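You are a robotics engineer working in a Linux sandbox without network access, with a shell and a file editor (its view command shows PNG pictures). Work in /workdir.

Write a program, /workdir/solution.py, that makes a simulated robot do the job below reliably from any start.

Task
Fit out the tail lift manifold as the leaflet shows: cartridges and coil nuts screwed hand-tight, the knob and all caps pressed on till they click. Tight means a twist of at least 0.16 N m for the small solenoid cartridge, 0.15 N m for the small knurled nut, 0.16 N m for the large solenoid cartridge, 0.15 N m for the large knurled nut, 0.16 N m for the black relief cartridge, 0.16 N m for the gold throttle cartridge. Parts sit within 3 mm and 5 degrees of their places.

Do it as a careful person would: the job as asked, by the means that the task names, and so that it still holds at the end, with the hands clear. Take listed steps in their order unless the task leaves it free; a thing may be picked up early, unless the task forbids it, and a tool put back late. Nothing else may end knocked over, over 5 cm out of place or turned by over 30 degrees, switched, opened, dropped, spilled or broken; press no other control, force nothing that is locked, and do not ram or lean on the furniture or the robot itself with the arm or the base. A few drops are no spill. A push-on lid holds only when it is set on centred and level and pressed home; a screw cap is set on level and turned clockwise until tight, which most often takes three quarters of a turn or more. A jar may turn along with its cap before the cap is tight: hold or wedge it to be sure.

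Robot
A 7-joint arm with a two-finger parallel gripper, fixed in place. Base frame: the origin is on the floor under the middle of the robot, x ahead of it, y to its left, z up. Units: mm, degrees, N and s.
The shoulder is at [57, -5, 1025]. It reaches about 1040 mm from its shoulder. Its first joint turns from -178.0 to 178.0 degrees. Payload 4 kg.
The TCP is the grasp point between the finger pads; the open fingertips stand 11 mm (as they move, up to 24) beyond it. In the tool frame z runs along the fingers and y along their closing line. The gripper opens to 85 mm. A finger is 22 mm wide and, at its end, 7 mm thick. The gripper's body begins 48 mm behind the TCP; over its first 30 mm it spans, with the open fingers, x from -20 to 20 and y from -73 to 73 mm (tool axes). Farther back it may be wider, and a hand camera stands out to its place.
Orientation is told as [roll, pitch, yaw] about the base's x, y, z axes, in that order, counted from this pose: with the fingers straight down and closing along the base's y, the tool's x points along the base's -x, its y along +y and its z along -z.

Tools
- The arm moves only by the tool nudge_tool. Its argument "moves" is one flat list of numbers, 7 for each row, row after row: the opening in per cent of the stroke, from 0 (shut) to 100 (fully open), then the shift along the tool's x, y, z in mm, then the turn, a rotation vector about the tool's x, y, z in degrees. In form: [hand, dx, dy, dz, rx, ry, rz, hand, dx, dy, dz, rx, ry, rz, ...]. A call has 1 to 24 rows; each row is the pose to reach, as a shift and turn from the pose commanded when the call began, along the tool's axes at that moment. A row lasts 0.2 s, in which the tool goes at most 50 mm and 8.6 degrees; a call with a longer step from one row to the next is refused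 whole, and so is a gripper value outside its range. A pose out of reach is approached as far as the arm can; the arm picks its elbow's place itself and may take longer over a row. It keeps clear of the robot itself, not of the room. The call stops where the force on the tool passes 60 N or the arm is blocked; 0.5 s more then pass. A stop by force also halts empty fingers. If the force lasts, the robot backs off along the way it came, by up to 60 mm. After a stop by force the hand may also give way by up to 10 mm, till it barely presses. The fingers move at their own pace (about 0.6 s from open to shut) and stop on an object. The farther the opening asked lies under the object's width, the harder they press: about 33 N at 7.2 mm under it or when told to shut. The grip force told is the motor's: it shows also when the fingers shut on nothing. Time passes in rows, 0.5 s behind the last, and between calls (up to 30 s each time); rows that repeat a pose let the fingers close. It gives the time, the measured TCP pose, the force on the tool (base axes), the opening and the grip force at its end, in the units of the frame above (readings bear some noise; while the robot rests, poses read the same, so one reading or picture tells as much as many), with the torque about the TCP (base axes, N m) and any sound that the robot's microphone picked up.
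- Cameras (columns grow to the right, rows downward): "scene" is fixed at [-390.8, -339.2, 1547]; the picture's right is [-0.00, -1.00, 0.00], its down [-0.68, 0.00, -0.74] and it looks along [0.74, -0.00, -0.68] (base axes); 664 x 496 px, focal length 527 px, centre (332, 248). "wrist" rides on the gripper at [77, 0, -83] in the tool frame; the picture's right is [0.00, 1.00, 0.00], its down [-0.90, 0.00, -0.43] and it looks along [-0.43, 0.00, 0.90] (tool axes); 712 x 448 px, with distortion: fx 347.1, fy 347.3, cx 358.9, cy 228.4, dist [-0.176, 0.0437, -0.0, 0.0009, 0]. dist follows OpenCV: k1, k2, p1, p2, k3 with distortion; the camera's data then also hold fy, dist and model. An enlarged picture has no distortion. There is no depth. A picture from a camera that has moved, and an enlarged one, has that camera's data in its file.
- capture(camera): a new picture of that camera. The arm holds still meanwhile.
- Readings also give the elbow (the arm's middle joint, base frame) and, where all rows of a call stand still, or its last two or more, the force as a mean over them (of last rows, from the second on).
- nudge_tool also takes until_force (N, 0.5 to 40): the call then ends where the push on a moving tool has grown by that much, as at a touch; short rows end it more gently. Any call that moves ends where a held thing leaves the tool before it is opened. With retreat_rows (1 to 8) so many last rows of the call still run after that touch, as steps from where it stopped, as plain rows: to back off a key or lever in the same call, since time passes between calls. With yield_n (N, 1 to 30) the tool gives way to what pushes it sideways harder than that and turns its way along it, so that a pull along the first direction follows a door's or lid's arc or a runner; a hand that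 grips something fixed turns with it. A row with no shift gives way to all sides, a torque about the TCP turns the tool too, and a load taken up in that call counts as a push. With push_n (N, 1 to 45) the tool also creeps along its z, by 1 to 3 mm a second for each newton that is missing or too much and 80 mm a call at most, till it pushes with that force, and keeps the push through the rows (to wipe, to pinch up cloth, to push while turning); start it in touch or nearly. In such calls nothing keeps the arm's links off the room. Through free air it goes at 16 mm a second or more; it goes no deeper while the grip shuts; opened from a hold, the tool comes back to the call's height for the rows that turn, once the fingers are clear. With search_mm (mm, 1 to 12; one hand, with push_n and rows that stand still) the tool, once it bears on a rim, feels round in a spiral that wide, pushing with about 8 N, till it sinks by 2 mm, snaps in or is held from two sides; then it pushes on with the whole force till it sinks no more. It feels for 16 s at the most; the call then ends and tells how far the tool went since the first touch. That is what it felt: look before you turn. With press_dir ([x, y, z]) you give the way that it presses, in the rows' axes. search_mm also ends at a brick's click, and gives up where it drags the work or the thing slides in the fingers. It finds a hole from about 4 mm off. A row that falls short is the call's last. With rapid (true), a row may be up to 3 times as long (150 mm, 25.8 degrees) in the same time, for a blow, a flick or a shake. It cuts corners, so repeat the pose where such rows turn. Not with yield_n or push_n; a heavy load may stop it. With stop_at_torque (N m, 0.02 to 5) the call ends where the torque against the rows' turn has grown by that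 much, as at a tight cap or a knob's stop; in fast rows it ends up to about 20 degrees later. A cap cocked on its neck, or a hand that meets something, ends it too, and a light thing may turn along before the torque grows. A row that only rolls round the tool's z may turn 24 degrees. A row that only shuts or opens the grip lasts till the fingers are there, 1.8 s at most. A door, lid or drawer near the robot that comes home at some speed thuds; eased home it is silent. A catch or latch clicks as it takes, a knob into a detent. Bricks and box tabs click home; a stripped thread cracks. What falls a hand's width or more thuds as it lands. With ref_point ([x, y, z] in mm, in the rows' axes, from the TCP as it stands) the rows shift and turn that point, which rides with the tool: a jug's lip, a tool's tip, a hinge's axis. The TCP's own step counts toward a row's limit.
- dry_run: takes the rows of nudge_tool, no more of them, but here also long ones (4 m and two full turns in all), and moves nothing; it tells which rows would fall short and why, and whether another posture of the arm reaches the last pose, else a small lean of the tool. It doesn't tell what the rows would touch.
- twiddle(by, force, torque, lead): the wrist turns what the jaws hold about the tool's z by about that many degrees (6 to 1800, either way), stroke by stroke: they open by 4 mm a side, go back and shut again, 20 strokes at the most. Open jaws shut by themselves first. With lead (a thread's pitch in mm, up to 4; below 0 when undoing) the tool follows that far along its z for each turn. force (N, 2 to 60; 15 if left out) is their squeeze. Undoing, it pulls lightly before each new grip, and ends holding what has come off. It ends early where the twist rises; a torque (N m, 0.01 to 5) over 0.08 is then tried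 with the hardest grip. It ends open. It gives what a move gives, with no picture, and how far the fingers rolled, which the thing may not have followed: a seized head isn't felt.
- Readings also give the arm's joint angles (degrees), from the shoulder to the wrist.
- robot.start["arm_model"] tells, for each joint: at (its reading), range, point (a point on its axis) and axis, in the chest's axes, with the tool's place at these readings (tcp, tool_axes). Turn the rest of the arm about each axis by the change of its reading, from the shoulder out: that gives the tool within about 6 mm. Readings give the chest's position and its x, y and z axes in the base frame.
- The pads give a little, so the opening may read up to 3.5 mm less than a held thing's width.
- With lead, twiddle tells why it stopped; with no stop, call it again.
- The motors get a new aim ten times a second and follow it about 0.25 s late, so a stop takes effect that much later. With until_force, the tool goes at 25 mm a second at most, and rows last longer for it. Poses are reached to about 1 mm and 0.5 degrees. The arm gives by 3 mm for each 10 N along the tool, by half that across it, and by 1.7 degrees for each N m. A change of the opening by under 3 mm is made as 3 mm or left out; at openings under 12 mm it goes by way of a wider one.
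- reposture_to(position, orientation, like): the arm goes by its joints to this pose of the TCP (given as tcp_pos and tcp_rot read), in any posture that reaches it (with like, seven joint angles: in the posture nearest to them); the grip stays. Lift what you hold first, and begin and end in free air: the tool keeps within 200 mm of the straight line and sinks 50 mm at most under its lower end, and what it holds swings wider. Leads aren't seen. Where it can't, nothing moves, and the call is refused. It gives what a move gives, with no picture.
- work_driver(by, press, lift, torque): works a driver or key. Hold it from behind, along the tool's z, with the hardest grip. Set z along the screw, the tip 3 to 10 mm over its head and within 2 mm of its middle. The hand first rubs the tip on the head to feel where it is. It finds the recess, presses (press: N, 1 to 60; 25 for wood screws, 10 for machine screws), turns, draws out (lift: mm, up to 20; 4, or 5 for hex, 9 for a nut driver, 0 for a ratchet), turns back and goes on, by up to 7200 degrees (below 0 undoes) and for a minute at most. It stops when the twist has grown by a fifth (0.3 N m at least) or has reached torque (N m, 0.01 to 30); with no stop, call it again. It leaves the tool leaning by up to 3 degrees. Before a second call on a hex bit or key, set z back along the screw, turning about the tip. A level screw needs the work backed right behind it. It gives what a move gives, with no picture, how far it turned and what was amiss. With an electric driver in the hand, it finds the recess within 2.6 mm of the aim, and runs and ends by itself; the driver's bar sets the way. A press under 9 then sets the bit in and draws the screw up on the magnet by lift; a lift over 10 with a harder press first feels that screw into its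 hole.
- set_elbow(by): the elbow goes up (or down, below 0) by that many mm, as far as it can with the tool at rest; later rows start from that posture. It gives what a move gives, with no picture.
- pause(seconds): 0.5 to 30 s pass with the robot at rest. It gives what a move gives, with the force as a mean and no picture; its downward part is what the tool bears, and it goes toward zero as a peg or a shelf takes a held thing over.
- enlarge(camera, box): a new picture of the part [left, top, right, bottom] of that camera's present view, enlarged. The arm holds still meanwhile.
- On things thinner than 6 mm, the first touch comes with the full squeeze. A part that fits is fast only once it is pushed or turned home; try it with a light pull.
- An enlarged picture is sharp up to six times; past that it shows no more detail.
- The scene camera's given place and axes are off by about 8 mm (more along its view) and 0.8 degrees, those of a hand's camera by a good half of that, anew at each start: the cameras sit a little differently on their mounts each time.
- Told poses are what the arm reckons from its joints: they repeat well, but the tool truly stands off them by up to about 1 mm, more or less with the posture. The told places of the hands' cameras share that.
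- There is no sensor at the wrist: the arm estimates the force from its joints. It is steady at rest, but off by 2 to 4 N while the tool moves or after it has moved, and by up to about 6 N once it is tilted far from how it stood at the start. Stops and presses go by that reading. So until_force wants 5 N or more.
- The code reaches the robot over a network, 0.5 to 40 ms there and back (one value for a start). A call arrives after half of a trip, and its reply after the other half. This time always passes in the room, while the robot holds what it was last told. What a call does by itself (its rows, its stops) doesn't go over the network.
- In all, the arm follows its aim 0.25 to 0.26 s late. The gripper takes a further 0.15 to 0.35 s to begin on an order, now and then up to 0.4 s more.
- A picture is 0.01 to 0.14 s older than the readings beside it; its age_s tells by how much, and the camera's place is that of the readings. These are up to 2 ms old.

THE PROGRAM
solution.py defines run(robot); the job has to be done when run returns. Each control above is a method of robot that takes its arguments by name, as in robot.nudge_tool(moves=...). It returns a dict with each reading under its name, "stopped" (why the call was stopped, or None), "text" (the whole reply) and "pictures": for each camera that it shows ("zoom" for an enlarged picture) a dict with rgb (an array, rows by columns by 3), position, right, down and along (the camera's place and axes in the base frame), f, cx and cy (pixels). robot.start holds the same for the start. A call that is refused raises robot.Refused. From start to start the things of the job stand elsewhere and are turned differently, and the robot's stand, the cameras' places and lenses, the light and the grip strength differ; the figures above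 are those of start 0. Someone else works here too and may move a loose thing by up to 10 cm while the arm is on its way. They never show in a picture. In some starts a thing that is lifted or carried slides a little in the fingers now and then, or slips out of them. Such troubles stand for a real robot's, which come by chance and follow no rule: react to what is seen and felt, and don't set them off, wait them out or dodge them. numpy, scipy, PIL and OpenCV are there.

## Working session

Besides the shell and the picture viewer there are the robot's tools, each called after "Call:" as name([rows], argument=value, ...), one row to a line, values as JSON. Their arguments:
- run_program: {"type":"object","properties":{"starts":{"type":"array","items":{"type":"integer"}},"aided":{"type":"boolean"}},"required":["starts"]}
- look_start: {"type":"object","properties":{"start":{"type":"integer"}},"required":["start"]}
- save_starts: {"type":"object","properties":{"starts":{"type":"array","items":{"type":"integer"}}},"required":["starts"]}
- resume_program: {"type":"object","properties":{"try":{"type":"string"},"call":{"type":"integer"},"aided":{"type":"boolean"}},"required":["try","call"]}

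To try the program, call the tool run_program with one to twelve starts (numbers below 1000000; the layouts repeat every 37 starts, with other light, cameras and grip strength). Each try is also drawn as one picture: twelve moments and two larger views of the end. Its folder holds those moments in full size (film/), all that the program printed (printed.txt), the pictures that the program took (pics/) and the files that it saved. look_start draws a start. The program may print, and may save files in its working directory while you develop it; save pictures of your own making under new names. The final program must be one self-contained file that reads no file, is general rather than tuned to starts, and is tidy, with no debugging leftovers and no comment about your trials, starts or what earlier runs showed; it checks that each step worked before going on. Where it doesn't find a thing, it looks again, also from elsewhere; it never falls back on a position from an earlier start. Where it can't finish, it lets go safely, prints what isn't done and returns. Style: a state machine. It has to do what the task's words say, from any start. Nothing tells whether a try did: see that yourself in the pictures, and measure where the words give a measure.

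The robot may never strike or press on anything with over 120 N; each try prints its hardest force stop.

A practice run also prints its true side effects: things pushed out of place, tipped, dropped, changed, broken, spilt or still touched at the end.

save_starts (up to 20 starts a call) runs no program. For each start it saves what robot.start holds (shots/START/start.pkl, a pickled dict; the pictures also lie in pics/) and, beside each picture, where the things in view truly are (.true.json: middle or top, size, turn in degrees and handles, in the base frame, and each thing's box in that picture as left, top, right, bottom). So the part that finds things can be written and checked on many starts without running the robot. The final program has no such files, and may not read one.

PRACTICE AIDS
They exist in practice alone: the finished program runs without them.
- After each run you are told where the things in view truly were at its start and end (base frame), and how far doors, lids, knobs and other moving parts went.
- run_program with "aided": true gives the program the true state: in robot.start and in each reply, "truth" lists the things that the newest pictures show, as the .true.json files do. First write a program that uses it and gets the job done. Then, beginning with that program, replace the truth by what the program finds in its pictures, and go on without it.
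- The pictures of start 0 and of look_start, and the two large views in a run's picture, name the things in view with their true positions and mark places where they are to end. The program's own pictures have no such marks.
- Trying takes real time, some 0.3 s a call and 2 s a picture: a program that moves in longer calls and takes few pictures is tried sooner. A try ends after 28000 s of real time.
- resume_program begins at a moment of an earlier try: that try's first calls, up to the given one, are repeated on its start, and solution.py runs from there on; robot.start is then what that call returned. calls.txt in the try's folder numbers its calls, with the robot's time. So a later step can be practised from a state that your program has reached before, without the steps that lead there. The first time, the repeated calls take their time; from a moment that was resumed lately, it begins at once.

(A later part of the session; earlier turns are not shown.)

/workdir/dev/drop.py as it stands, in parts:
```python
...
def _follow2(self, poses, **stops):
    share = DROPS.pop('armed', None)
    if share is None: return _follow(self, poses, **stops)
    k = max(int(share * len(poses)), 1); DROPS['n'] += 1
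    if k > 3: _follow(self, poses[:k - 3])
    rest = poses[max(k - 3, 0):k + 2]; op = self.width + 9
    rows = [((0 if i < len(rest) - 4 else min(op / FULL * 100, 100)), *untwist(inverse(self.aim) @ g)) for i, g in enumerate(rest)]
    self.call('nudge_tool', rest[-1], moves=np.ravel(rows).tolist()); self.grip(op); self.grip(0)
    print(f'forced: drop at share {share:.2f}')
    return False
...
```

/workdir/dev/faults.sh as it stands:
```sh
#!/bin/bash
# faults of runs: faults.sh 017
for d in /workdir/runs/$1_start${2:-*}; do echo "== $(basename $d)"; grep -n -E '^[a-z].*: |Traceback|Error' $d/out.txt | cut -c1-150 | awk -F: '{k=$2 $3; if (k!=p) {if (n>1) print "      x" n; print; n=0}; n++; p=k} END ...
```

Call:
run_program(starts=[13,23,24,25,26,27,28,29], aided=true)

```text
start 13: the program ran to its end; ended at 3227 s after 1495 calls; force stops 0; side effects: none; picture: runs/023_start13/film.png
truly, at the start (base frame, mm): small coil spacer middle [674.0, 57.0, 744.0], turned 42.0 degrees; small valve coil middle [561.0, -188.0, 760.0], turned 132.0 degrees; large coil spacer middle [599.0, 21.0, 744.0], turned 176.0 degrees; large valve coil middle [809.0, -74.0, 765.0], turned -59.0 degrees; small solenoid cartridge middle [719.0, 64.0, 753.0], turned 48.0 degrees; small knurled nut middle [504.0, -71.0, 747.0], turned 173.0 degrees; large solenoid cartridge middle [380.0, -200.0, 758.0], turned -46.0 degrees; large knurled nut middle [632.0, -263.0, 747.0], turned -69.0 degrees; black relief cartridge middle [518.0, -236.0, 790.0], turned 149.0 degrees; gold throttle cartridge middle [336.0, -315.0, 753.0], turned -12.0 degrees; orange tamper cap middle [229.0, -558.0, 752.0], turned -33.0 degrees; green throttle knob middle [274.0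, -264.0, 749.0], turned -118.0 degrees; red port cap middle [245.0, -485.0, 748.0], turned -9.0 degrees; yellow port cap middle [218.0, -442.0, 748.0], turned 134.0 degrees; yellow port cap middle [146.0, -384.0, 748.0], turned -52.0 degrees; black port cap middle [216.0, -319.0, 748.0], turned 53.0 degrees
truly, at the end (base frame, mm): small coil spacer middle [510.0, -319.0, 827.0], turned 17.0 degrees; small valve coil middle [514.0, -322.0, 851.0], turned 47.0 degrees; large valve coil middle [464.0, -372.0, 856.0], turned -137.0 degrees; small solenoid cartridge middle [510.0, -319.0, 828.0], turned -43.0 degrees; small knurled nut middle [510.0, -319.0, 878.0], turned 148.0 degrees; large solenoid cartridge middle [460.0, -368.0, 833.0], turned 149.0 degrees; large knurled nut middle [492.0, -455.0, 747.0], turned -137.0 degrees; black relief cartridge middle [411.0, -418.0, 814.0], turned 74.0 degrees; gold throttle cartridge middle [361.0, -467.0, 807.0], turned -44.0 degrees; orange tamper cap middle [510.0, -403.0, 752.0], turned -131.0 degrees; green throttle knob middle [361.0, -467.0, 838.0], turned -133.0 degrees; yellow port cap middle [421.0, -322.0, 825.0], turned 23.0 degrees; black port cap middle [342.0, -341.0, 748.0], turned -27.0 degrees; yellow port cap middle [450.0, -294.0, 825.0], turned -84.0 degrees; blue port cap middle [308.0, -436.0, 825.0], turned -25.0 degrees; manifold leaflet middle [527.0, -621.0, 873.0], turned -122.0 degrees
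left 4 ['black port cap at M'] bad 4 ['M:black port cap:[-50.4   9.3 -77. ] 180 0', 'SV1:small valve coil:[ 1.2  0.2 -0. ] 180 -178', 'SV2:large knurled nut:[  32.5  -87.1 -141.5] 180 -0'] faults 29 t=3227 real=3278

start 23: the program ran to its end; ended at 2535 s after 1141 calls; force stops 0; side effects: none; picture: runs/023_start23/film.png
truly, at the start (base frame, mm): small coil spacer middle [368.0, -230.0, 744.0], turned -108.0 degrees; small valve coil middle [681.0, -188.0, 760.0], turned -176.0 degrees; large coil spacer middle [334.0, -331.0, 744.0], turned 173.0 degrees; large valve coil middle [636.0, 97.0, 765.0], turned 39.0 degrees; small solenoid cartridge middle [682.0, 23.0, 753.0], turned -49.0 degrees; small knurled nut middle [539.0, -123.0, 747.0], turned -128.0 degrees; large solenoid cartridge middle [834.0, -90.0, 758.0], turned -163.0 degrees; large knurled nut middle [424.0, -182.0, 747.0], turned 166.0 degrees; black relief cartridge middle [470.0, -84.0, 757.0], turned -92.0 degrees; gold throttle cartridge middle [537.0, -9.0, 753.0], turned 48.0 degrees; orange tamper cap middle [30.0, -548.0, 752.0], turned -12.0 degrees; green throttle knob middle [124.0, -657.0, 749.0], turned -56.0 degrees; red port cap middle [245.0, -335.0, 748.0], turned 142.0 degrees; yellow port cap middle [242.0, -268.0, 748.0], turned 151.0 degrees; yellow port cap middle [84.0, -486.0, 748.0], turned -103.0 degrees; black port cap middle [363.0, -290.0, 748.0], turned -135.0 degrees
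truly, at the end (base frame, mm): small coil spacer middle [545.0, -283.0, 827.0], turned -124.0 degrees; small valve coil middle [548.0, -288.0, 851.0], turned -151.0 degrees; large valve coil middle [490.0, -332.0, 856.0], turned -95.0 degrees; small solenoid cartridge middle [545.0, -284.0, 828.0], turned 151.0 degrees; small knurled nut middle [545.0, -284.0, 879.0], turned -30.0 degrees; large solenoid cartridge middle [496.0, -333.0, 833.0], turned 151.0 degrees; large knurled nut middle [496.0, -333.0, 888.0], turned 105.0 degrees; black relief cartridge middle [446.0, -383.0, 814.0], turned 150.0 degrees; gold throttle cartridge middle [397.0, -432.0, 807.0], turned 134.0 degrees; orange tamper cap middle [446.0, -383.0, 842.0], turned -152.0 degrees; green throttle knob middle [397.0, -432.0, 838.0], turned -57.0 degrees; yellow port cap middle [485.0, -259.0, 825.0], turned -135.0 degrees; yellow port cap middle [372.0, -372.0, 825.0], turned -151.0 degrees; black port cap middle [429.0, -315.0, 825.0], turned -90.0 degrees; yellow port cap middle [457.0, -287.0, 825.0], turned -137.0 degrees; yellow port cap middle [400.0, -344.0, 825.0], turned 179.0 degrees
left 0 [] bad 4 ['SV2:large coil spacer:[ 0.4 -0.2  0.5] 180 -0', 'SV1:small valve coil:[-0.9  0.1 -0. ] 0 -16', 'SV2:large valve coil:[-9.4  5.6 -0. ] 180 40'] faults 8 t=2535 real=1935

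start 24: the program ran to its end; ended at 2790 s after 1211 calls; force stops 0; side effects: none; picture: runs/023_start24/film.png
truly, at the start (base frame, mm): small coil spacer middle [616.0, -236.0, 744.0], turned 12.0 degrees; small valve coil middle [544.0, 36.0, 760.0], turned 110.0 degrees; large coil spacer middle [455.0, -25.0, 744.0], turned -10.0 degrees; large valve coil middle [377.0, -191.0, 765.0], turned 27.0 degrees; small solenoid cartridge middle [597.0, 116.0, 753.0], turned -112.0 degrees; small knurled nut middle [252.0, -166.0, 747.0], turned 105.0 degrees; large solenoid cartridge middle [502.0, -351.0, 758.0], turned 141.0 degrees; large knurled nut middle [345.0, -80.0, 747.0], turned -89.0 degrees; black relief cartridge middle [471.0, -74.0, 757.0], turned 132.0 degrees; gold throttle cartridge middle [308.0, -246.0, 753.0], turned -52.0 degrees; orange tamper cap middle [253.0, -447.0, 752.0], turned 37.0 degrees; green throttle knob middle [47.0, -403.0, 749.0], turned -87.0 degrees; red port cap middle [202.0, -266.0, 748.0], turned 64.0 degrees; yellow port cap middle [68.0, -489.0, 748.0], turned 44.0 degrees; yellow port cap middle [394.0, -502.0, 748.0], turned 95.0 degrees; black port cap middle [227.0, -360.0, 748.0], turned -126.0 degrees
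truly, at the end (base frame, mm): small coil spacer middle [510.0, -248.0, 827.0], turned 28.0 degrees; small valve coil middle [513.0, -253.0, 851.0], turned -139.0 degrees; large valve coil middle [464.0, -302.0, 856.0], turned -134.0 degrees; small solenoid cartridge middle [510.0, -248.0, 828.0], turned 164.0 degrees; large solenoid cartridge middle [460.0, -298.0, 833.0], turned 149.0 degrees; large knurled nut middle [460.0, -298.0, 888.0], turned -109.0 degrees; black relief cartridge middle [411.0, -347.0, 814.0], turned 165.0 degrees; gold throttle cartridge middle [361.0, -397.0, 807.0], turned 137.0 degrees; orange tamper cap middle [411.0, -347.0, 842.0], turned -171.0 degrees; green throttle knob middle [361.0, -397.0, 838.0], turned -57.0 degrees; yellow port cap middle [365.0, -308.0, 825.0], turned 44.0 degrees; yellow port cap middle [450.0, -224.0, 825.0], turned 66.0 degrees; black port cap middle [393.0, -280.0, 825.0], turned -79.0 degrees; yellow port cap middle [421.0, -252.0, 825.0], turned 34.0 degrees; yellow port cap middle [337.0, -337.0, 825.0], turned -117.0 degrees; blue port cap middle [308.0, -365.0, 825.0], turned -68.0 degrees
left 0 [] bad 1 ['SV1:small valve coil:[-0.1 -0.7 -0. ] 0 -4'] faults 13 t=2790 real=2244

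start 25: the program did not end by itself; ended at 40185 s after 9567 calls; force stops 0; side effects: mf cap1 is still touched; picture: runs/023_start25/film.png
truly, at the start (base frame, mm): small coil spacer middle [506.0, -365.0, 744.0], turned -160.0 degrees; small valve coil middle [608.0, 53.0, 760.0], turned 125.0 degrees; large coil spacer middle [217.0, -305.0, 744.0], turned 58.0 degrees; large valve coil middle [556.0, 97.0, 765.0], turned -139.0 degrees; small solenoid cartridge middle [680.0, -15.0, 753.0], turned 89.0 degrees; small knurled nut middle [414.0, 51.0, 747.0], turned 128.0 degrees; large solenoid cartridge middle [450.0, -172.0, 758.0], turned 56.0 degrees; large knurled nut middle [491.0, -22.0, 747.0], turned -153.0 degrees; black relief cartridge middle [698.0, -176.0, 757.0], turned 3.0 degrees; gold throttle cartridge middle [285.0, -91.0, 753.0], turned 8.0 degrees; orange tamper cap middle [336.0, -159.0, 752.0], turned -156.0 degrees; green throttle knob middle [97.0, -473.0, 749.0], turned -107.0 degrees; red port cap middle [149.0, -398.0, 748.0], turned -180.0 degrees; yellow port cap middle [46.0, -496.0, 748.0], turned -20.0 degrees; yellow port cap middle [263.0, -183.0, 748.0], turned -89.0 degrees; black port cap middle [112.0, -621.0, 748.0], turned -37.0 degrees
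truly, at the end (base frame, mm): small coil spacer middle [506.0, -365.0, 744.0], turned -160.0 degrees; small valve coil middle [608.0, 53.0, 760.0], turned 125.0 degrees; large coil spacer middle [217.0, -305.0, 744.0], turned 58.0 degrees; large valve coil middle [556.0, 97.0, 765.0], turned -139.0 degrees; small solenoid cartridge middle [680.0, -15.0, 753.0], turned 89.0 degrees; small knurled nut middle [414.0, 51.0, 747.0], turned 128.0 degrees; large solenoid cartridge middle [450.0, -172.0, 758.0], turned 56.0 degrees; large knurled nut middle [491.0, -22.0, 747.0], turned -153.0 degrees; gold throttle cartridge middle [285.0, -91.0, 753.0], turned 8.0 degrees; orange tamper cap middle [327.0, -139.0, 752.0], turned 113.0 degrees; green throttle knob middle [97.0, -473.0, 749.0], turned -107.0 degrees; red port cap middle [443.0, -231.0, 825.0], turned -105.0 degrees; yellow port cap middle [299.0, -373.0, 838.0], turned -53.0 degrees; yellow port cap middle [414.0, -259.0, 825.0], turned -115.0 degrees; black port cap middle [358.0, -315.0, 825.0], turned -36.0 degrees; yellow port cap middle [330.0, -344.0, 825.0], turned -64.0 degrees

start 26: the program ran to its end; ended at 2128 s after 973 calls; force stops 0; side effects: none; picture: runs/023_start26/film.png
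truly, at the start (base frame, mm): small coil spacer middle [261.0, 477.0, 744.0], turned -128.0 degrees; small valve coil middle [176.0, 328.0, 760.0], turned -146.0 degrees; large coil spacer middle [264.0, 408.0, 744.0], turned -115.0 degrees; large valve coil middle [253.0, 298.0, 765.0], turned 48.0 degrees; small solenoid cartridge middle [282.0, 716.0, 753.0], turned 59.0 degrees; small knurled nut middle [517.0, 438.0, 747.0], turned 90.0 degrees; large solenoid cartridge middle [107.0, 510.0, 758.0], turned 46.0 degrees; large knurled nut middle [387.0, 245.0, 747.0], turned 81.0 degrees; black relief cartridge middle [397.0, 557.0, 757.0], turned 127.0 degrees; gold throttle cartridge middle [333.0, 198.0, 753.0], turned -28.0 degrees; orange tamper cap middle [776.0, 134.0, 752.0], turned -53.0 degrees; green throttle knob middle [444.0, 215.0, 749.0], turned 92.0 degrees; red port cap middle [694.0, -67.0, 748.0], turned 31.0 degrees; yellow port cap middle [729.0, 203.0, 748.0], turned -68.0 degrees; yellow port cap middle [674.0, 136.0, 748.0], turned 0.0 degrees; black port cap middle [685.0, 37.0, 748.0], turned -46.0 degrees
truly, at the end (base frame, mm): small coil spacer middle [461.0, 368.0, 827.0], turned -174.0 degrees; small valve coil middle [464.0, 372.0, 851.0], turned 135.0 degrees; large valve coil middle [514.0, 323.0, 856.0], turned -50.0 degrees; small solenoid cartridge middle [460.0, 368.0, 828.0], turned -135.0 degrees; small knurled nut middle [460.0, 368.0, 878.0], turned 102.0 degrees; large solenoid cartridge middle [510.0, 319.0, 833.0], turned 150.0 degrees; large knurled nut middle [510.0, 319.0, 888.0], turned 61.0 degrees; black relief cartridge middle [559.0, 269.0, 814.0], turned 46.0 degrees; gold throttle cartridge middle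 [609.0, 220.0, 807.0], turned -86.0 degrees; orange tamper cap middle [559.0, 269.0, 842.0], turned -124.0 degrees; green throttle knob middle [609.0, 220.0, 838.0], turned -117.0 degrees; red port cap middle [407.0, 337.0, 825.0], turned 30.0 degrees; yellow port cap middle [549.0, 195.0, 825.0], turned -83.0 degrees; yellow port cap middle [464.0, 280.0, 825.0], turned -41.0 degrees; black port cap middle [492.0, 252.0, 825.0], turned -46.0 degrees; yellow port cap middle [520.0, 223.0, 825.0], turned -4.0 degrees
left 0 [] bad 2 ['SV1:small valve coil:[0.1 0.8 0. ] 180 -180', 'SV2:large valve coil:[0.7 1.4 0. ] 0 -5'] faults 6 t=2128 real=1665

start 27: the program ran to its end; ended at 1876 s after 824 calls; force stops 0; side effects: none; picture: runs/023_start27/film.png
truly, at the start (base frame, mm): small coil spacer middle [450.0, -162.0, 744.0], turned -132.0 degrees; small valve coil middle [791.0, -134.0, 760.0], turned 70.0 degrees; large coil spacer middle [611.0, -326.0, 744.0], turned 89.0 degrees; large valve coil middle [583.0, -117.0, 765.0], turned 116.0 degrees; small solenoid cartridge middle [687.0, -275.0, 753.0], turned 171.0 degrees; small knurled nut middle [237.0, -407.0, 747.0], turned -120.0 degrees; large solenoid cartridge middle [362.0, -212.0, 758.0], turned -102.0 degrees; large knurled nut middle [489.0, -505.0, 747.0], turned -17.0 degrees; black relief cartridge middle [329.0, -379.0, 757.0], turned 96.0 degrees; gold throttle cartridge middle [504.0, -239.0, 753.0], turned 75.0 degrees; orange tamper cap middle [318.0, -276.0, 752.0], turned 160.0 degrees; green throttle knob middle [291.0, -829.0, 749.0], turned -84.0 degrees; red port cap middle [195.0, -368.0, 748.0], turned 108.0 degrees; yellow port cap middle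 [363.0, -641.0, 748.0], turned -110.0 degrees; yellow port cap middle [126.0, -445.0, 748.0], turned -147.0 degrees; black port cap middle [288.0, -667.0, 748.0], turned 170.0 degrees
truly, at the end (base frame, mm): small coil spacer middle [510.0, -389.0, 827.0], turned -116.0 degrees; small valve coil middle [514.0, -393.0, 851.0], turned -135.0 degrees; large valve coil middle [464.0, -443.0, 856.0], turned -135.0 degrees; small solenoid cartridge middle [510.0, -390.0, 828.0], turned 75.0 degrees; small knurled nut middle [510.0, -390.0, 878.0], turned -122.0 degrees; large solenoid cartridge middle [460.0, -439.0, 833.0], turned 149.0 degrees; large knurled nut middle [489.0, -505.0, 747.0], turned -17.0 degrees; black relief cartridge middle [411.0, -489.0, 814.0], turned -44.0 degrees; gold throttle cartridge middle [361.0, -538.0, 807.0], turned -60.0 degrees; orange tamper cap middle [411.0, -489.0, 842.0], turned 8.0 degrees; green throttle knob middle [361.0, -538.0, 838.0], turned -99.0 degrees; red port cap middle [478.0, -337.0, 825.0], turned -177.0 degrees; yellow port cap middle [421.0, -393.0, 825.0], turned -140.0 degrees; yellow port cap middle [365.0, -450.0, 825.0], turned -161.0 degrees; black port cap middle [393.0, -422.0, 825.0], turned 158.0 degrees; yellow port cap middle [336.0, -478.0, 825.0], turned -7.0 degrees
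left 1 ['large knurled nut at SV2'] bad 1 ['SV2:large knurled nut:[  29.6  -66.4 -141.5] 0 0'] faults 13 t=1876 real=1629

start 28: the program ran to its end; ended at 2167 s after 995 calls; force stops 0; side effects: none; picture: runs/023_start28/film.png
truly, at the start (base frame, mm): small coil spacer middle [383.0, -246.0, 744.0], turned 117.0 degrees; small valve coil middle [660.0, -108.0, 760.0], turned -10.0 degrees; large coil spacer middle [266.0, -287.0, 744.0], turned -159.0 degrees; large valve coil middle [897.0, -126.0, 765.0], turned 132.0 degrees; small solenoid cartridge middle [807.0, -250.0, 753.0], turned -89.0 degrees; small knurled nut middle [424.0, -152.0, 747.0], turned 154.0 degrees; large solenoid cartridge middle [579.0, -215.0, 758.0], turned 119.0 degrees; large knurled nut middle [315.0, -579.0, 747.0], turned -8.0 degrees; black relief cartridge middle [680.0, 35.0, 757.0], turned -163.0 degrees; gold throttle cartridge middle [552.0, -74.0, 753.0], turned 0.0 degrees; orange tamper cap middle [91.0, -609.0, 752.0], turned 61.0 degrees; green throttle knob middle [339.0, -657.0, 749.0], turned 98.0 degrees; red port cap middle [449.0, -250.0, 748.0], turned -178.0 degrees; yellow port cap middle [123.0, -454.0, 748.0], turned -81.0 degrees; yellow port cap middle [26.0, -538.0, 748.0], turned -58.0 degrees; black port cap middle [237.0, -606.0, 748.0], turned -160.0 degrees
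truly, at the end (base frame, mm): small coil spacer middle [545.0, -354.0, 827.0], turned 143.0 degrees; small valve coil middle [549.0, -358.0, 851.0], turned 42.0 degrees; large coil spacer middle [266.0, -287.0, 744.0], turned -159.0 degrees; large valve coil middle [897.0, -126.0, 765.0], turned 132.0 degrees; small solenoid cartridge middle [545.0, -354.0, 828.0], turned 1.0 degrees; small knurled nut middle [545.0, -354.0, 878.0], turned 137.0 degrees; large solenoid cartridge middle [496.0, -404.0, 833.0], turned 75.0 degrees; large knurled nut middle [315.0, -579.0, 747.0], turned -8.0 degrees; black relief cartridge middle [446.0, -453.0, 814.0], turned 60.0 degrees; gold throttle cartridge middle [397.0, -503.0, 807.0], turned 120.0 degrees; orange tamper cap middle [446.0, -453.0, 842.0], turned 14.0 degrees; green throttle knob middle [397.0, -503.0, 838.0], turned 99.0 degrees; red port cap middle [461.0, -224.0, 748.0], turned -68.0 degrees; yellow port cap middle [400.0, -414.0, 825.0], turned -97.0 degrees; yellow port cap middle [372.0, -443.0, 825.0], turned -77.0 degrees; black port cap middle [428.0, -386.0, 825.0], turned -175.0 degrees
left 4 ['red port cap at P'] bad 5 ['P:red port cap:[-51.5  76.9 -77. ] 180 0', 'SV2:large coil spacer:[-228.7  116.3  -82.5] 0 -0', 'SV1:small valve coil:[ 1.  -0.4  0. ] 180 177'] faults 14 t=2167 real=1904

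start 29: the program ran to its end; ended at 2710 s after 1475 calls; force stops 0; side effects: mf small nut is still touched; picture: runs/023_start29/film.png
truly, at the start (base frame, mm): small coil spacer middle [517.0, -10.0, 744.0], turned 165.0 degrees; small valve coil middle [660.0, 87.0, 760.0], turned -83.0 degrees; large coil spacer middle [538.0, -101.0, 744.0], turned 66.0 degrees; large valve coil middle [605.0, -22.0, 765.0], turned -47.0 degrees; small solenoid cartridge middle [552.0, 40.0, 753.0], turned -159.0 degrees; small knurled nut middle [488.0, -150.0, 747.0], turned -69.0 degrees; large solenoid cartridge middle [823.0, -147.0, 758.0], turned 169.0 degrees; large knurled nut middle [415.0, -94.0, 747.0], turned -176.0 degrees; black relief cartridge middle [689.0, -176.0, 757.0], turned 121.0 degrees; gold throttle cartridge middle [597.0, -144.0, 753.0], turned 122.0 degrees; orange tamper cap middle [376.0, -218.0, 752.0], turned 23.0 degrees; green throttle knob middle [134.0, -470.0, 749.0], turned 140.0 degrees; red port cap middle [285.0, -326.0, 748.0], turned -68.0 degrees; yellow port cap middle [562.0, -401.0, 748.0], turned 36.0 degrees; yellow port cap middle [111.0, -608.0, 748.0], turned 83.0 degrees; black port cap middle [191.0, -354.0, 748.0], turned -48.0 degrees
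truly, at the end (base frame, mm): small coil spacer middle [545.0, -284.0, 827.0], turned 149.0 degrees; small valve coil middle [548.0, -288.0, 851.0], turned 31.0 degrees; large coil spacer middle [496.0, -334.0, 827.0], turned 43.0 degrees; large valve coil middle [494.0, -293.0, 841.0], turned -44.0 degrees; small solenoid cartridge middle [545.0, -284.0, 828.0], turned 150.0 degrees; small knurled nut middle [92.0, -23.0, 153.0], turned -113.0 degrees; large solenoid cartridge middle [496.0, -333.0, 833.0], turned -150.0 degrees; black relief cartridge middle [446.0, -383.0, 814.0], turned 136.0 degrees; gold throttle cartridge middle [397.0, -432.0, 807.0], turned 85.0 degrees; orange tamper cap middle [446.0, -383.0, 842.0], turned -130.0 degrees; green throttle knob middle [397.0, -432.0, 838.0], turned 155.0 degrees; red port cap middle [513.0, -231.0, 825.0], turned 11.0 degrees; yellow port cap middle [485.0, -259.0, 825.0], turned 95.0 degrees; yellow port cap middle [457.0, -287.0, 825.0], turned 172.0 degrees; black port cap middle [428.0, -315.0, 825.0], turned 46.0 degrees; yellow port cap middle [214.0, -616.0, 748.0], turned 111.0 degrees
left 4 ['yellow port cap at B2'] bad 4 ['SV1:small valve coil:[-0.3 -1.2 -0. ] 180 166', 'SV2:large valve coil:[ -4.8  43.3 -15. ] 72 91', 'SV1:small knurled nut:[-452.5  260.  -725.5] 90 0'] faults 15 t=2710 real=2301
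```

```bash
cd /workdir; ls -la runs/023_start25 | head; for s in 13 23 24 26 27 28 29; do dev/faults.sh 023 $s | sed -E 's/^([0-9]+):([a-z ]+) at ([A-Z0-9]+): the \2/\1 \3/; s/forced: drop at share/DROP/' | grep -v 'has slipped out' | cut -c1-90; done
```

```text
total 3152
drwxr-xr-x  4 agent agent    4096 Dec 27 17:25 .
drwxr-xr-x 67 agent agent    4096 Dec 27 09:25 ..
-rw-r--r--  1 agent agent  232548 Jan  1  1970 calls.txt
drwxr-xr-x  2 agent agent    4096 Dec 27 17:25 film
-rw-r--r--  1 agent agent 1342339 Jan  1  1970 film.png
-rw-r--r--  1 agent agent 1361948 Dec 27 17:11 out.txt
drwxr-xr-x  2 agent agent  139264 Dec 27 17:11 pics
-rw-r--r--  1 agent agent       0 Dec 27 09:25 printed.txt
-rw-r--r--  1 agent agent  126112 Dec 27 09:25 solution.py
== 023_start13
153:DROP 0.99
233 B1 is not to be found
299:DROP 0.73
315 M lies where the hand cannot get at it
      x5
411:DROP 0.56
491 A2 is not to be found
662 B2 is not to be found
      x3
878:DROP 0.27
973:gold throttle cartridge at FC: the part does not go on
1582:DROP 0.25
1737:DROP 0.82
1753 SV2 lies where the hand cannot get at it
      x5
1858:DROP 0.82
1952:orange tamper cap at RV: the part does not go on
      x4
2149 RV had to be put down where it was
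== 023_start23
230:DROP 0.89
315:DROP 0.93
830:DROP 0.89
861 SV2 lies where the hand cannot get at it
1012:DROP 0.95
1133:DROP 0.73
1337:small knurled nut at SV1: the arm finds no way there
1557:DROP 0.94
== 023_start24
49:setting up: the pictures of the manifold do not agree
165:DROP 0.99
390:DROP 0.58
494:DROP 0.85
580:DROP 0.87
869:small solenoid cartridge at SV1: the part is not to be made out in the fingers
917 SV1 was put down as it hung in the fingers
1091:large solenoid cartridge at SV2: the part cannot be set down as it is held
1171 SV2 was put down as it hung in the fingers
1227:large solenoid cartridge at SV2: the part has slid too far in the fingers
1348:DROP 0.22
1463:DROP 0.81
1597:DROP 0.87
== 023_start26
114:DROP 0.51
198:DROP 0.40
459:gold throttle cartridge at FC: the part is not to be made out in the fingers
909:DROP 0.98
1021:DROP 0.47
1168:DROP 0.16
== 023_start27
429:DROP 0.90
544:DROP 0.46
918:DROP 0.32
1048:large knurled nut at SV2: the arm finds no way there
      x9
== 023_start28
74:DROP 0.42
361:red port cap at P: the part lies where the hand cannot take it
427:DROP 0.72
592:DROP 0.45
719:DROP 0.72
1076 SV2 lies where the hand cannot get at it
      x6
1187:DROP 0.63
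1224 SV1 does not come up with the fingers
1394:DROP 0.62
== 023_start29
74:DROP 0.58
220:yellow port cap at B1: the part is not to be made out in the fingers
257 B1 was put down as it hung in the fingers
342:DROP 0.73
751:yellow port cap at B2: the part lies where the hand cannot take it
1354:DROP 0.14
1543 SV2 is not to be found
      x3
1719:DROP 0.88
1800 SV1 is not to be found
      x3
1987:DROP 0.43
```

```bash
cd /workdir; ls; wc -l src/*; cat dev/build.sh; cat dev/trace.py; cat dev/drop.py; cat dev/ed.py
```

```text
dev
pics
runs
shots
solution.py
src
src_017
src_020
start0
tmp
    89 src/a_base.py
   186 src/b_shapes.py
   148 src/c_view.py
   223 src/d_arm.py
    99 src/e_bench.py
   132 src/f_parts.py
   396 src/g_find.py
   335 src/h_plan.py
   684 src/i_job.py
  2292 total
#!/bin/bash
# usage: build.sh [dev files...]  -> solution.py from src/*.py plus dev extras
cd /workdir; python dev/lint.py; cat src/[a-z]_*.py "$@" > solution.py; python -c "import ast;ast.parse(open('solution.py').read())" && wc -l solution.py


import pickle, sys, time, traceback, os
np.set_printoptions(precision=2, suppress=True, linewidth=220)
LOG, JOB, T0 = [], [], time.time()
def _pic(self, camera='wrist', frame=None):
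    reply = self.robot.capture(camera=camera) if frame is None else self.robot.enlarge(camera=camera, box=frame)
    P = next(iter(reply['pictures'].values())); J = JOB[0]
    LOG.append(dict(tag=J.statename, step=STEPS.index(J.step) if J.todo else -1, pic={k: v for k, v in P.items() if k != 'rgb'}, png=cv2.imencode('.png', np.ascontiguousarray(P['rgb']))[1], zoom=frame,
                    tcp=self.tcp, width=self.width, joints=self.joints, truth=reply.get('truth'), t=self.reply['time_s'], fix=J.fix, gains=J.gains, M=J.manifold,
                    part=J.part and (J.part.kind.name, J.part.frame), hold=J.hold and J.hold.tool, held=J.held,
                    loose=J.bench and [(t.kind.name, t.frame) for t in J.bench.loose], fitted=J.bench and [(STEPS.index(s), t.frame) for s, t in J.bench.fitted.items()], leaflet=J.bench and J.bench.furniture[-1].frame, top=J.bench and J.bench.top))
    print(f'    pic {len(LOG) - 1}')
    return P
Arm.picture = _pic
_call = Arm.call; NC = [0]
def _c(self, control, aim, **a):
    _call(self, control, aim, **a); r = self.reply; J = JOB[0]; NC[0] += 1
    p = untwist(inverse(J.manifold) @ self.tcp)[:3] if J.manifold is not None else self.tcp[:3, 3]
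    ex = {k: v for k, v in a.items() if k not in ('moves', 'position', 'orientation', 'like', 'seconds', 'press_dir')}
    heard = [l for l in r['text'].split('\n') if l.startswith('heard')]
    print(f"    c{NC[0] + len(LOG)} {r['time_s']:.0f}s {control[:5]} n{len(a.get('moves', [])) // 7} {ex or ''} p{p} w{r['width']} F{np.array(r['contact_force'])} T{r['wrist_torque'][2]} j{self.joints.round().astype(int)} {(r['stopped'] or '').replace('stopped in row', 'STOP').replace('the force on the tool changed by as much as was asked', 'touch').split('; the comm')[0][:90]} {heard or ''}" + (' ' + ' | '.join(l for l in r['text'].split('\n') if l.startswith(('fingers rolled', 'stopped:', 'went', 'since'))) if 'search_mm' in a or control == 'twiddle' else ''))
Arm.call = _c
_fit = fit
def fit(thing, views, spreads, reaches, others=(), pivot=None):
    out = _fit(thing, views, spreads, reaches, others, pivot); name = sys._getframe(1).f_code.co_name; up = sys._getframe(2).f_code.co_name
    if name in ('measure_hold', 'sighted') or name == 'settle' and up in ('approach', 'take', 'examine'):
        pv = pose(thing.middle) if pivot is None else pivot
        print(f'    fit {name}/{up} {untwist(inverse(pv) @ out[0].frame @ inverse(thing.frame) @ pv)} share {out[1]:.2f}')
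    return out
_low = Space.low_route
def _l(self, *a):
    t = time.process_time(); p = _low(self, *a); print('    lane', p and (len(p), round(max(f[2, 3] for f in p) - BENCH)), f'{time.process_time() - t:.1f}s'); return p
Space.low_route = _l
_hollow = hollow
def hollow(*a):
    h = _hollow(*a); print('    hollow', h); return h
def _wrap(name):
    f = getattr(Job, name)
    def g(self):
        self.statename = name; print(f"{name.upper()} {self.step if self.todo else ''} t={self.arm.reply['time_s']:.0f} real={time.time() - T0:.0f} cpu={time.process_time():.0f}")
        r = f(self)
        if name in ('choose', 'make_room') and r == self.approach:
            m = self.move; h = m.hold.tool; print(f'  plan {self.part.kind.name} at {untwist(inverse(self.manifold) @ pose(self.part.middle))[:3]} tilt {tilt_of(self.part.frame):.0f} tooltilt {180 - tilt_of(m.tool):.0f} phi {180 - tilt_of(h):.0f} tip {carry(h, (0, 0, tip(m.hold.width)))} w {m.hold.width:.0f} open {m.opening:.0f} cost {m.cost:.1f} aside {self.aside}')
        if name == 'survey': print('  fix', untwist(self.fix), 'M', untwist(self.manifold), 'found', len(self.bench.loose), [(t.kind.name, round(float(t.share), 2)) for t in self.bench.loose if t.share < .6])
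        return r
    g.__name__ = name; setattr(Job, name, g)
for _n in 'locate survey choose seek make_room approach examine take carry_over put_aside set_on press screw tighten inspect recover unload finish review shove nudge_down straighten'.split():
    if hasattr(Job, _n): _wrap(_n)
_gauge = Job.gauge
def _g(self, part, view):
    o = _gauge(self, part, view); print('  gauge', o, 'proof', self.proof); return o
Job.gauge = _g
_finish = Job.finish
def _f(self):
    _finish(self)
    if self.bench is None: return
    self.statename = 'verdict'; self.arm.grip(FULL); seen = {}
    for x, d in ((-100, 190), (0, 190), (150, 170)):
        self.look_at(carry(self.manifold, (x, 0, 40)), [self.manifold[:3, :3] @ unit(np.array((u, y, 1))) for y in (-.3, -.6, 0) for u in (0, -.3, .3)], d)
        for t in LOG[-1]['truth'] or []: seen[t['name'], tuple(t.get('centre', t.get('top', ())))] = t
    bad = []
    for step in STEPS:
        want = carry(step.seat(self.manifold, step.home), step.kind.shape.middle)
        c = [(np.array(t['centre']) - want, t) for (n, _), t in seen.items() if n == step.kind.name and 'centre' in t]
        if not c: continue
        d, t = min(c, key=lambda e: np.linalg.norm(e[0])); yaw = wrap(t['yaw'] - heading(self.manifold[:3, 0])) * (step.kind.family == 'coil')
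        print('  verdict', step, d @ self.manifold[:3, :3], t['tilt'], round(yaw, 1), t['yaw'])
        if (np.linalg.norm(d) > 4 or t['tilt'] > 3 or abs(yaw) > 3) and not (step.kind is YELLOW and abs(d[2]) < 1.5 and t['tilt'] < 3): bad.append(f'{step.place}:{step.kind.name}:{d.round(1)} {t["tilt"]} {yaw:.0f}')
    VERDICT.extend(bad)
VERDICT = []
_f.__name__ = 'finish'; Job.finish = _f
ONLY = None
def run(robot):
    out = sys.stdout; sys.stdout = open('out.txt', 'w', buffering=1)
    J = Job(robot); JOB.append(J); J.statename = ''
    if ONLY is not None: J.todo = [STEPS[i] for i in ONLY]
    try: J.run()
    except Exception: traceback.print_exc(file=sys.stdout); print('CRASH', file=out)
    finally: pickle.dump(LOG, open('log.pkl', 'wb')); print('left', len(J.skipped + J.todo), [str(s) for s in J.skipped + J.todo][:1], 'bad', len(VERDICT), VERDICT[:3], 'faults', sum(l.startswith('RECOVER') for l in open('out.txt')), f"t={J.arm.reply['time_s']:.0f} real={time.time() - T0:.0f}", file=out)

import random
_go = Job.go; DROPS = dict(n=0, last=None); RND = random.Random(); P_DROP = .3
_follow = Arm.follow
def _go2(self, goal):
    if self.held and DROPS['last'] is not self.step and RND.random() < P_DROP:
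        DROPS['armed'] = RND.random() ** .6
    if self.held: DROPS['last'] = self.step
    return _go(self, goal)
def _follow2(self, poses, **stops):
    share = DROPS.pop('armed', None)
    if share is None: return _follow(self, poses, **stops)
    k = max(int(share * len(poses)), 1); DROPS['n'] += 1
    if k > 3: _follow(self, poses[:k - 3])
    rest = poses[max(k - 3, 0):k + 2]; op = self.width + 9
    rows = [((0 if i < len(rest) - 4 else min(op / FULL * 100, 100)), *untwist(inverse(self.aim) @ g)) for i, g in enumerate(rest)]
    self.call('nudge_tool', rest[-1], moves=np.ravel(rows).tolist()); self.grip(op); self.grip(0)
    print(f'forced: drop at share {share:.2f}')
    return False
Job.go = _go2; Arm.follow = _follow2
_locate = Job.locate
def _loc(self):
    RND.seed(int(self.robot.start['pictures']['wrist']['rgb'].sum())); return _locate(self)
_loc.__name__ = 'locate'; Job.locate = _loc
def sub(path, old, new, count=1):
    path='/workdir/src/'+path if '/' not in path else path
    s=open(path).read(); assert s.count(old)>=1, (path, old); open(path,'w').write(s.replace(old,new,count))
def between(path, first, nxt, new):
    path='/workdir/src/'+path if '/' not in path else path
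    s=open(path).read(); a=s.index(first); b=s.index(nxt,a+1) if nxt else len(s); open(path,'w').write(s[:a]+new+s[b:])
```

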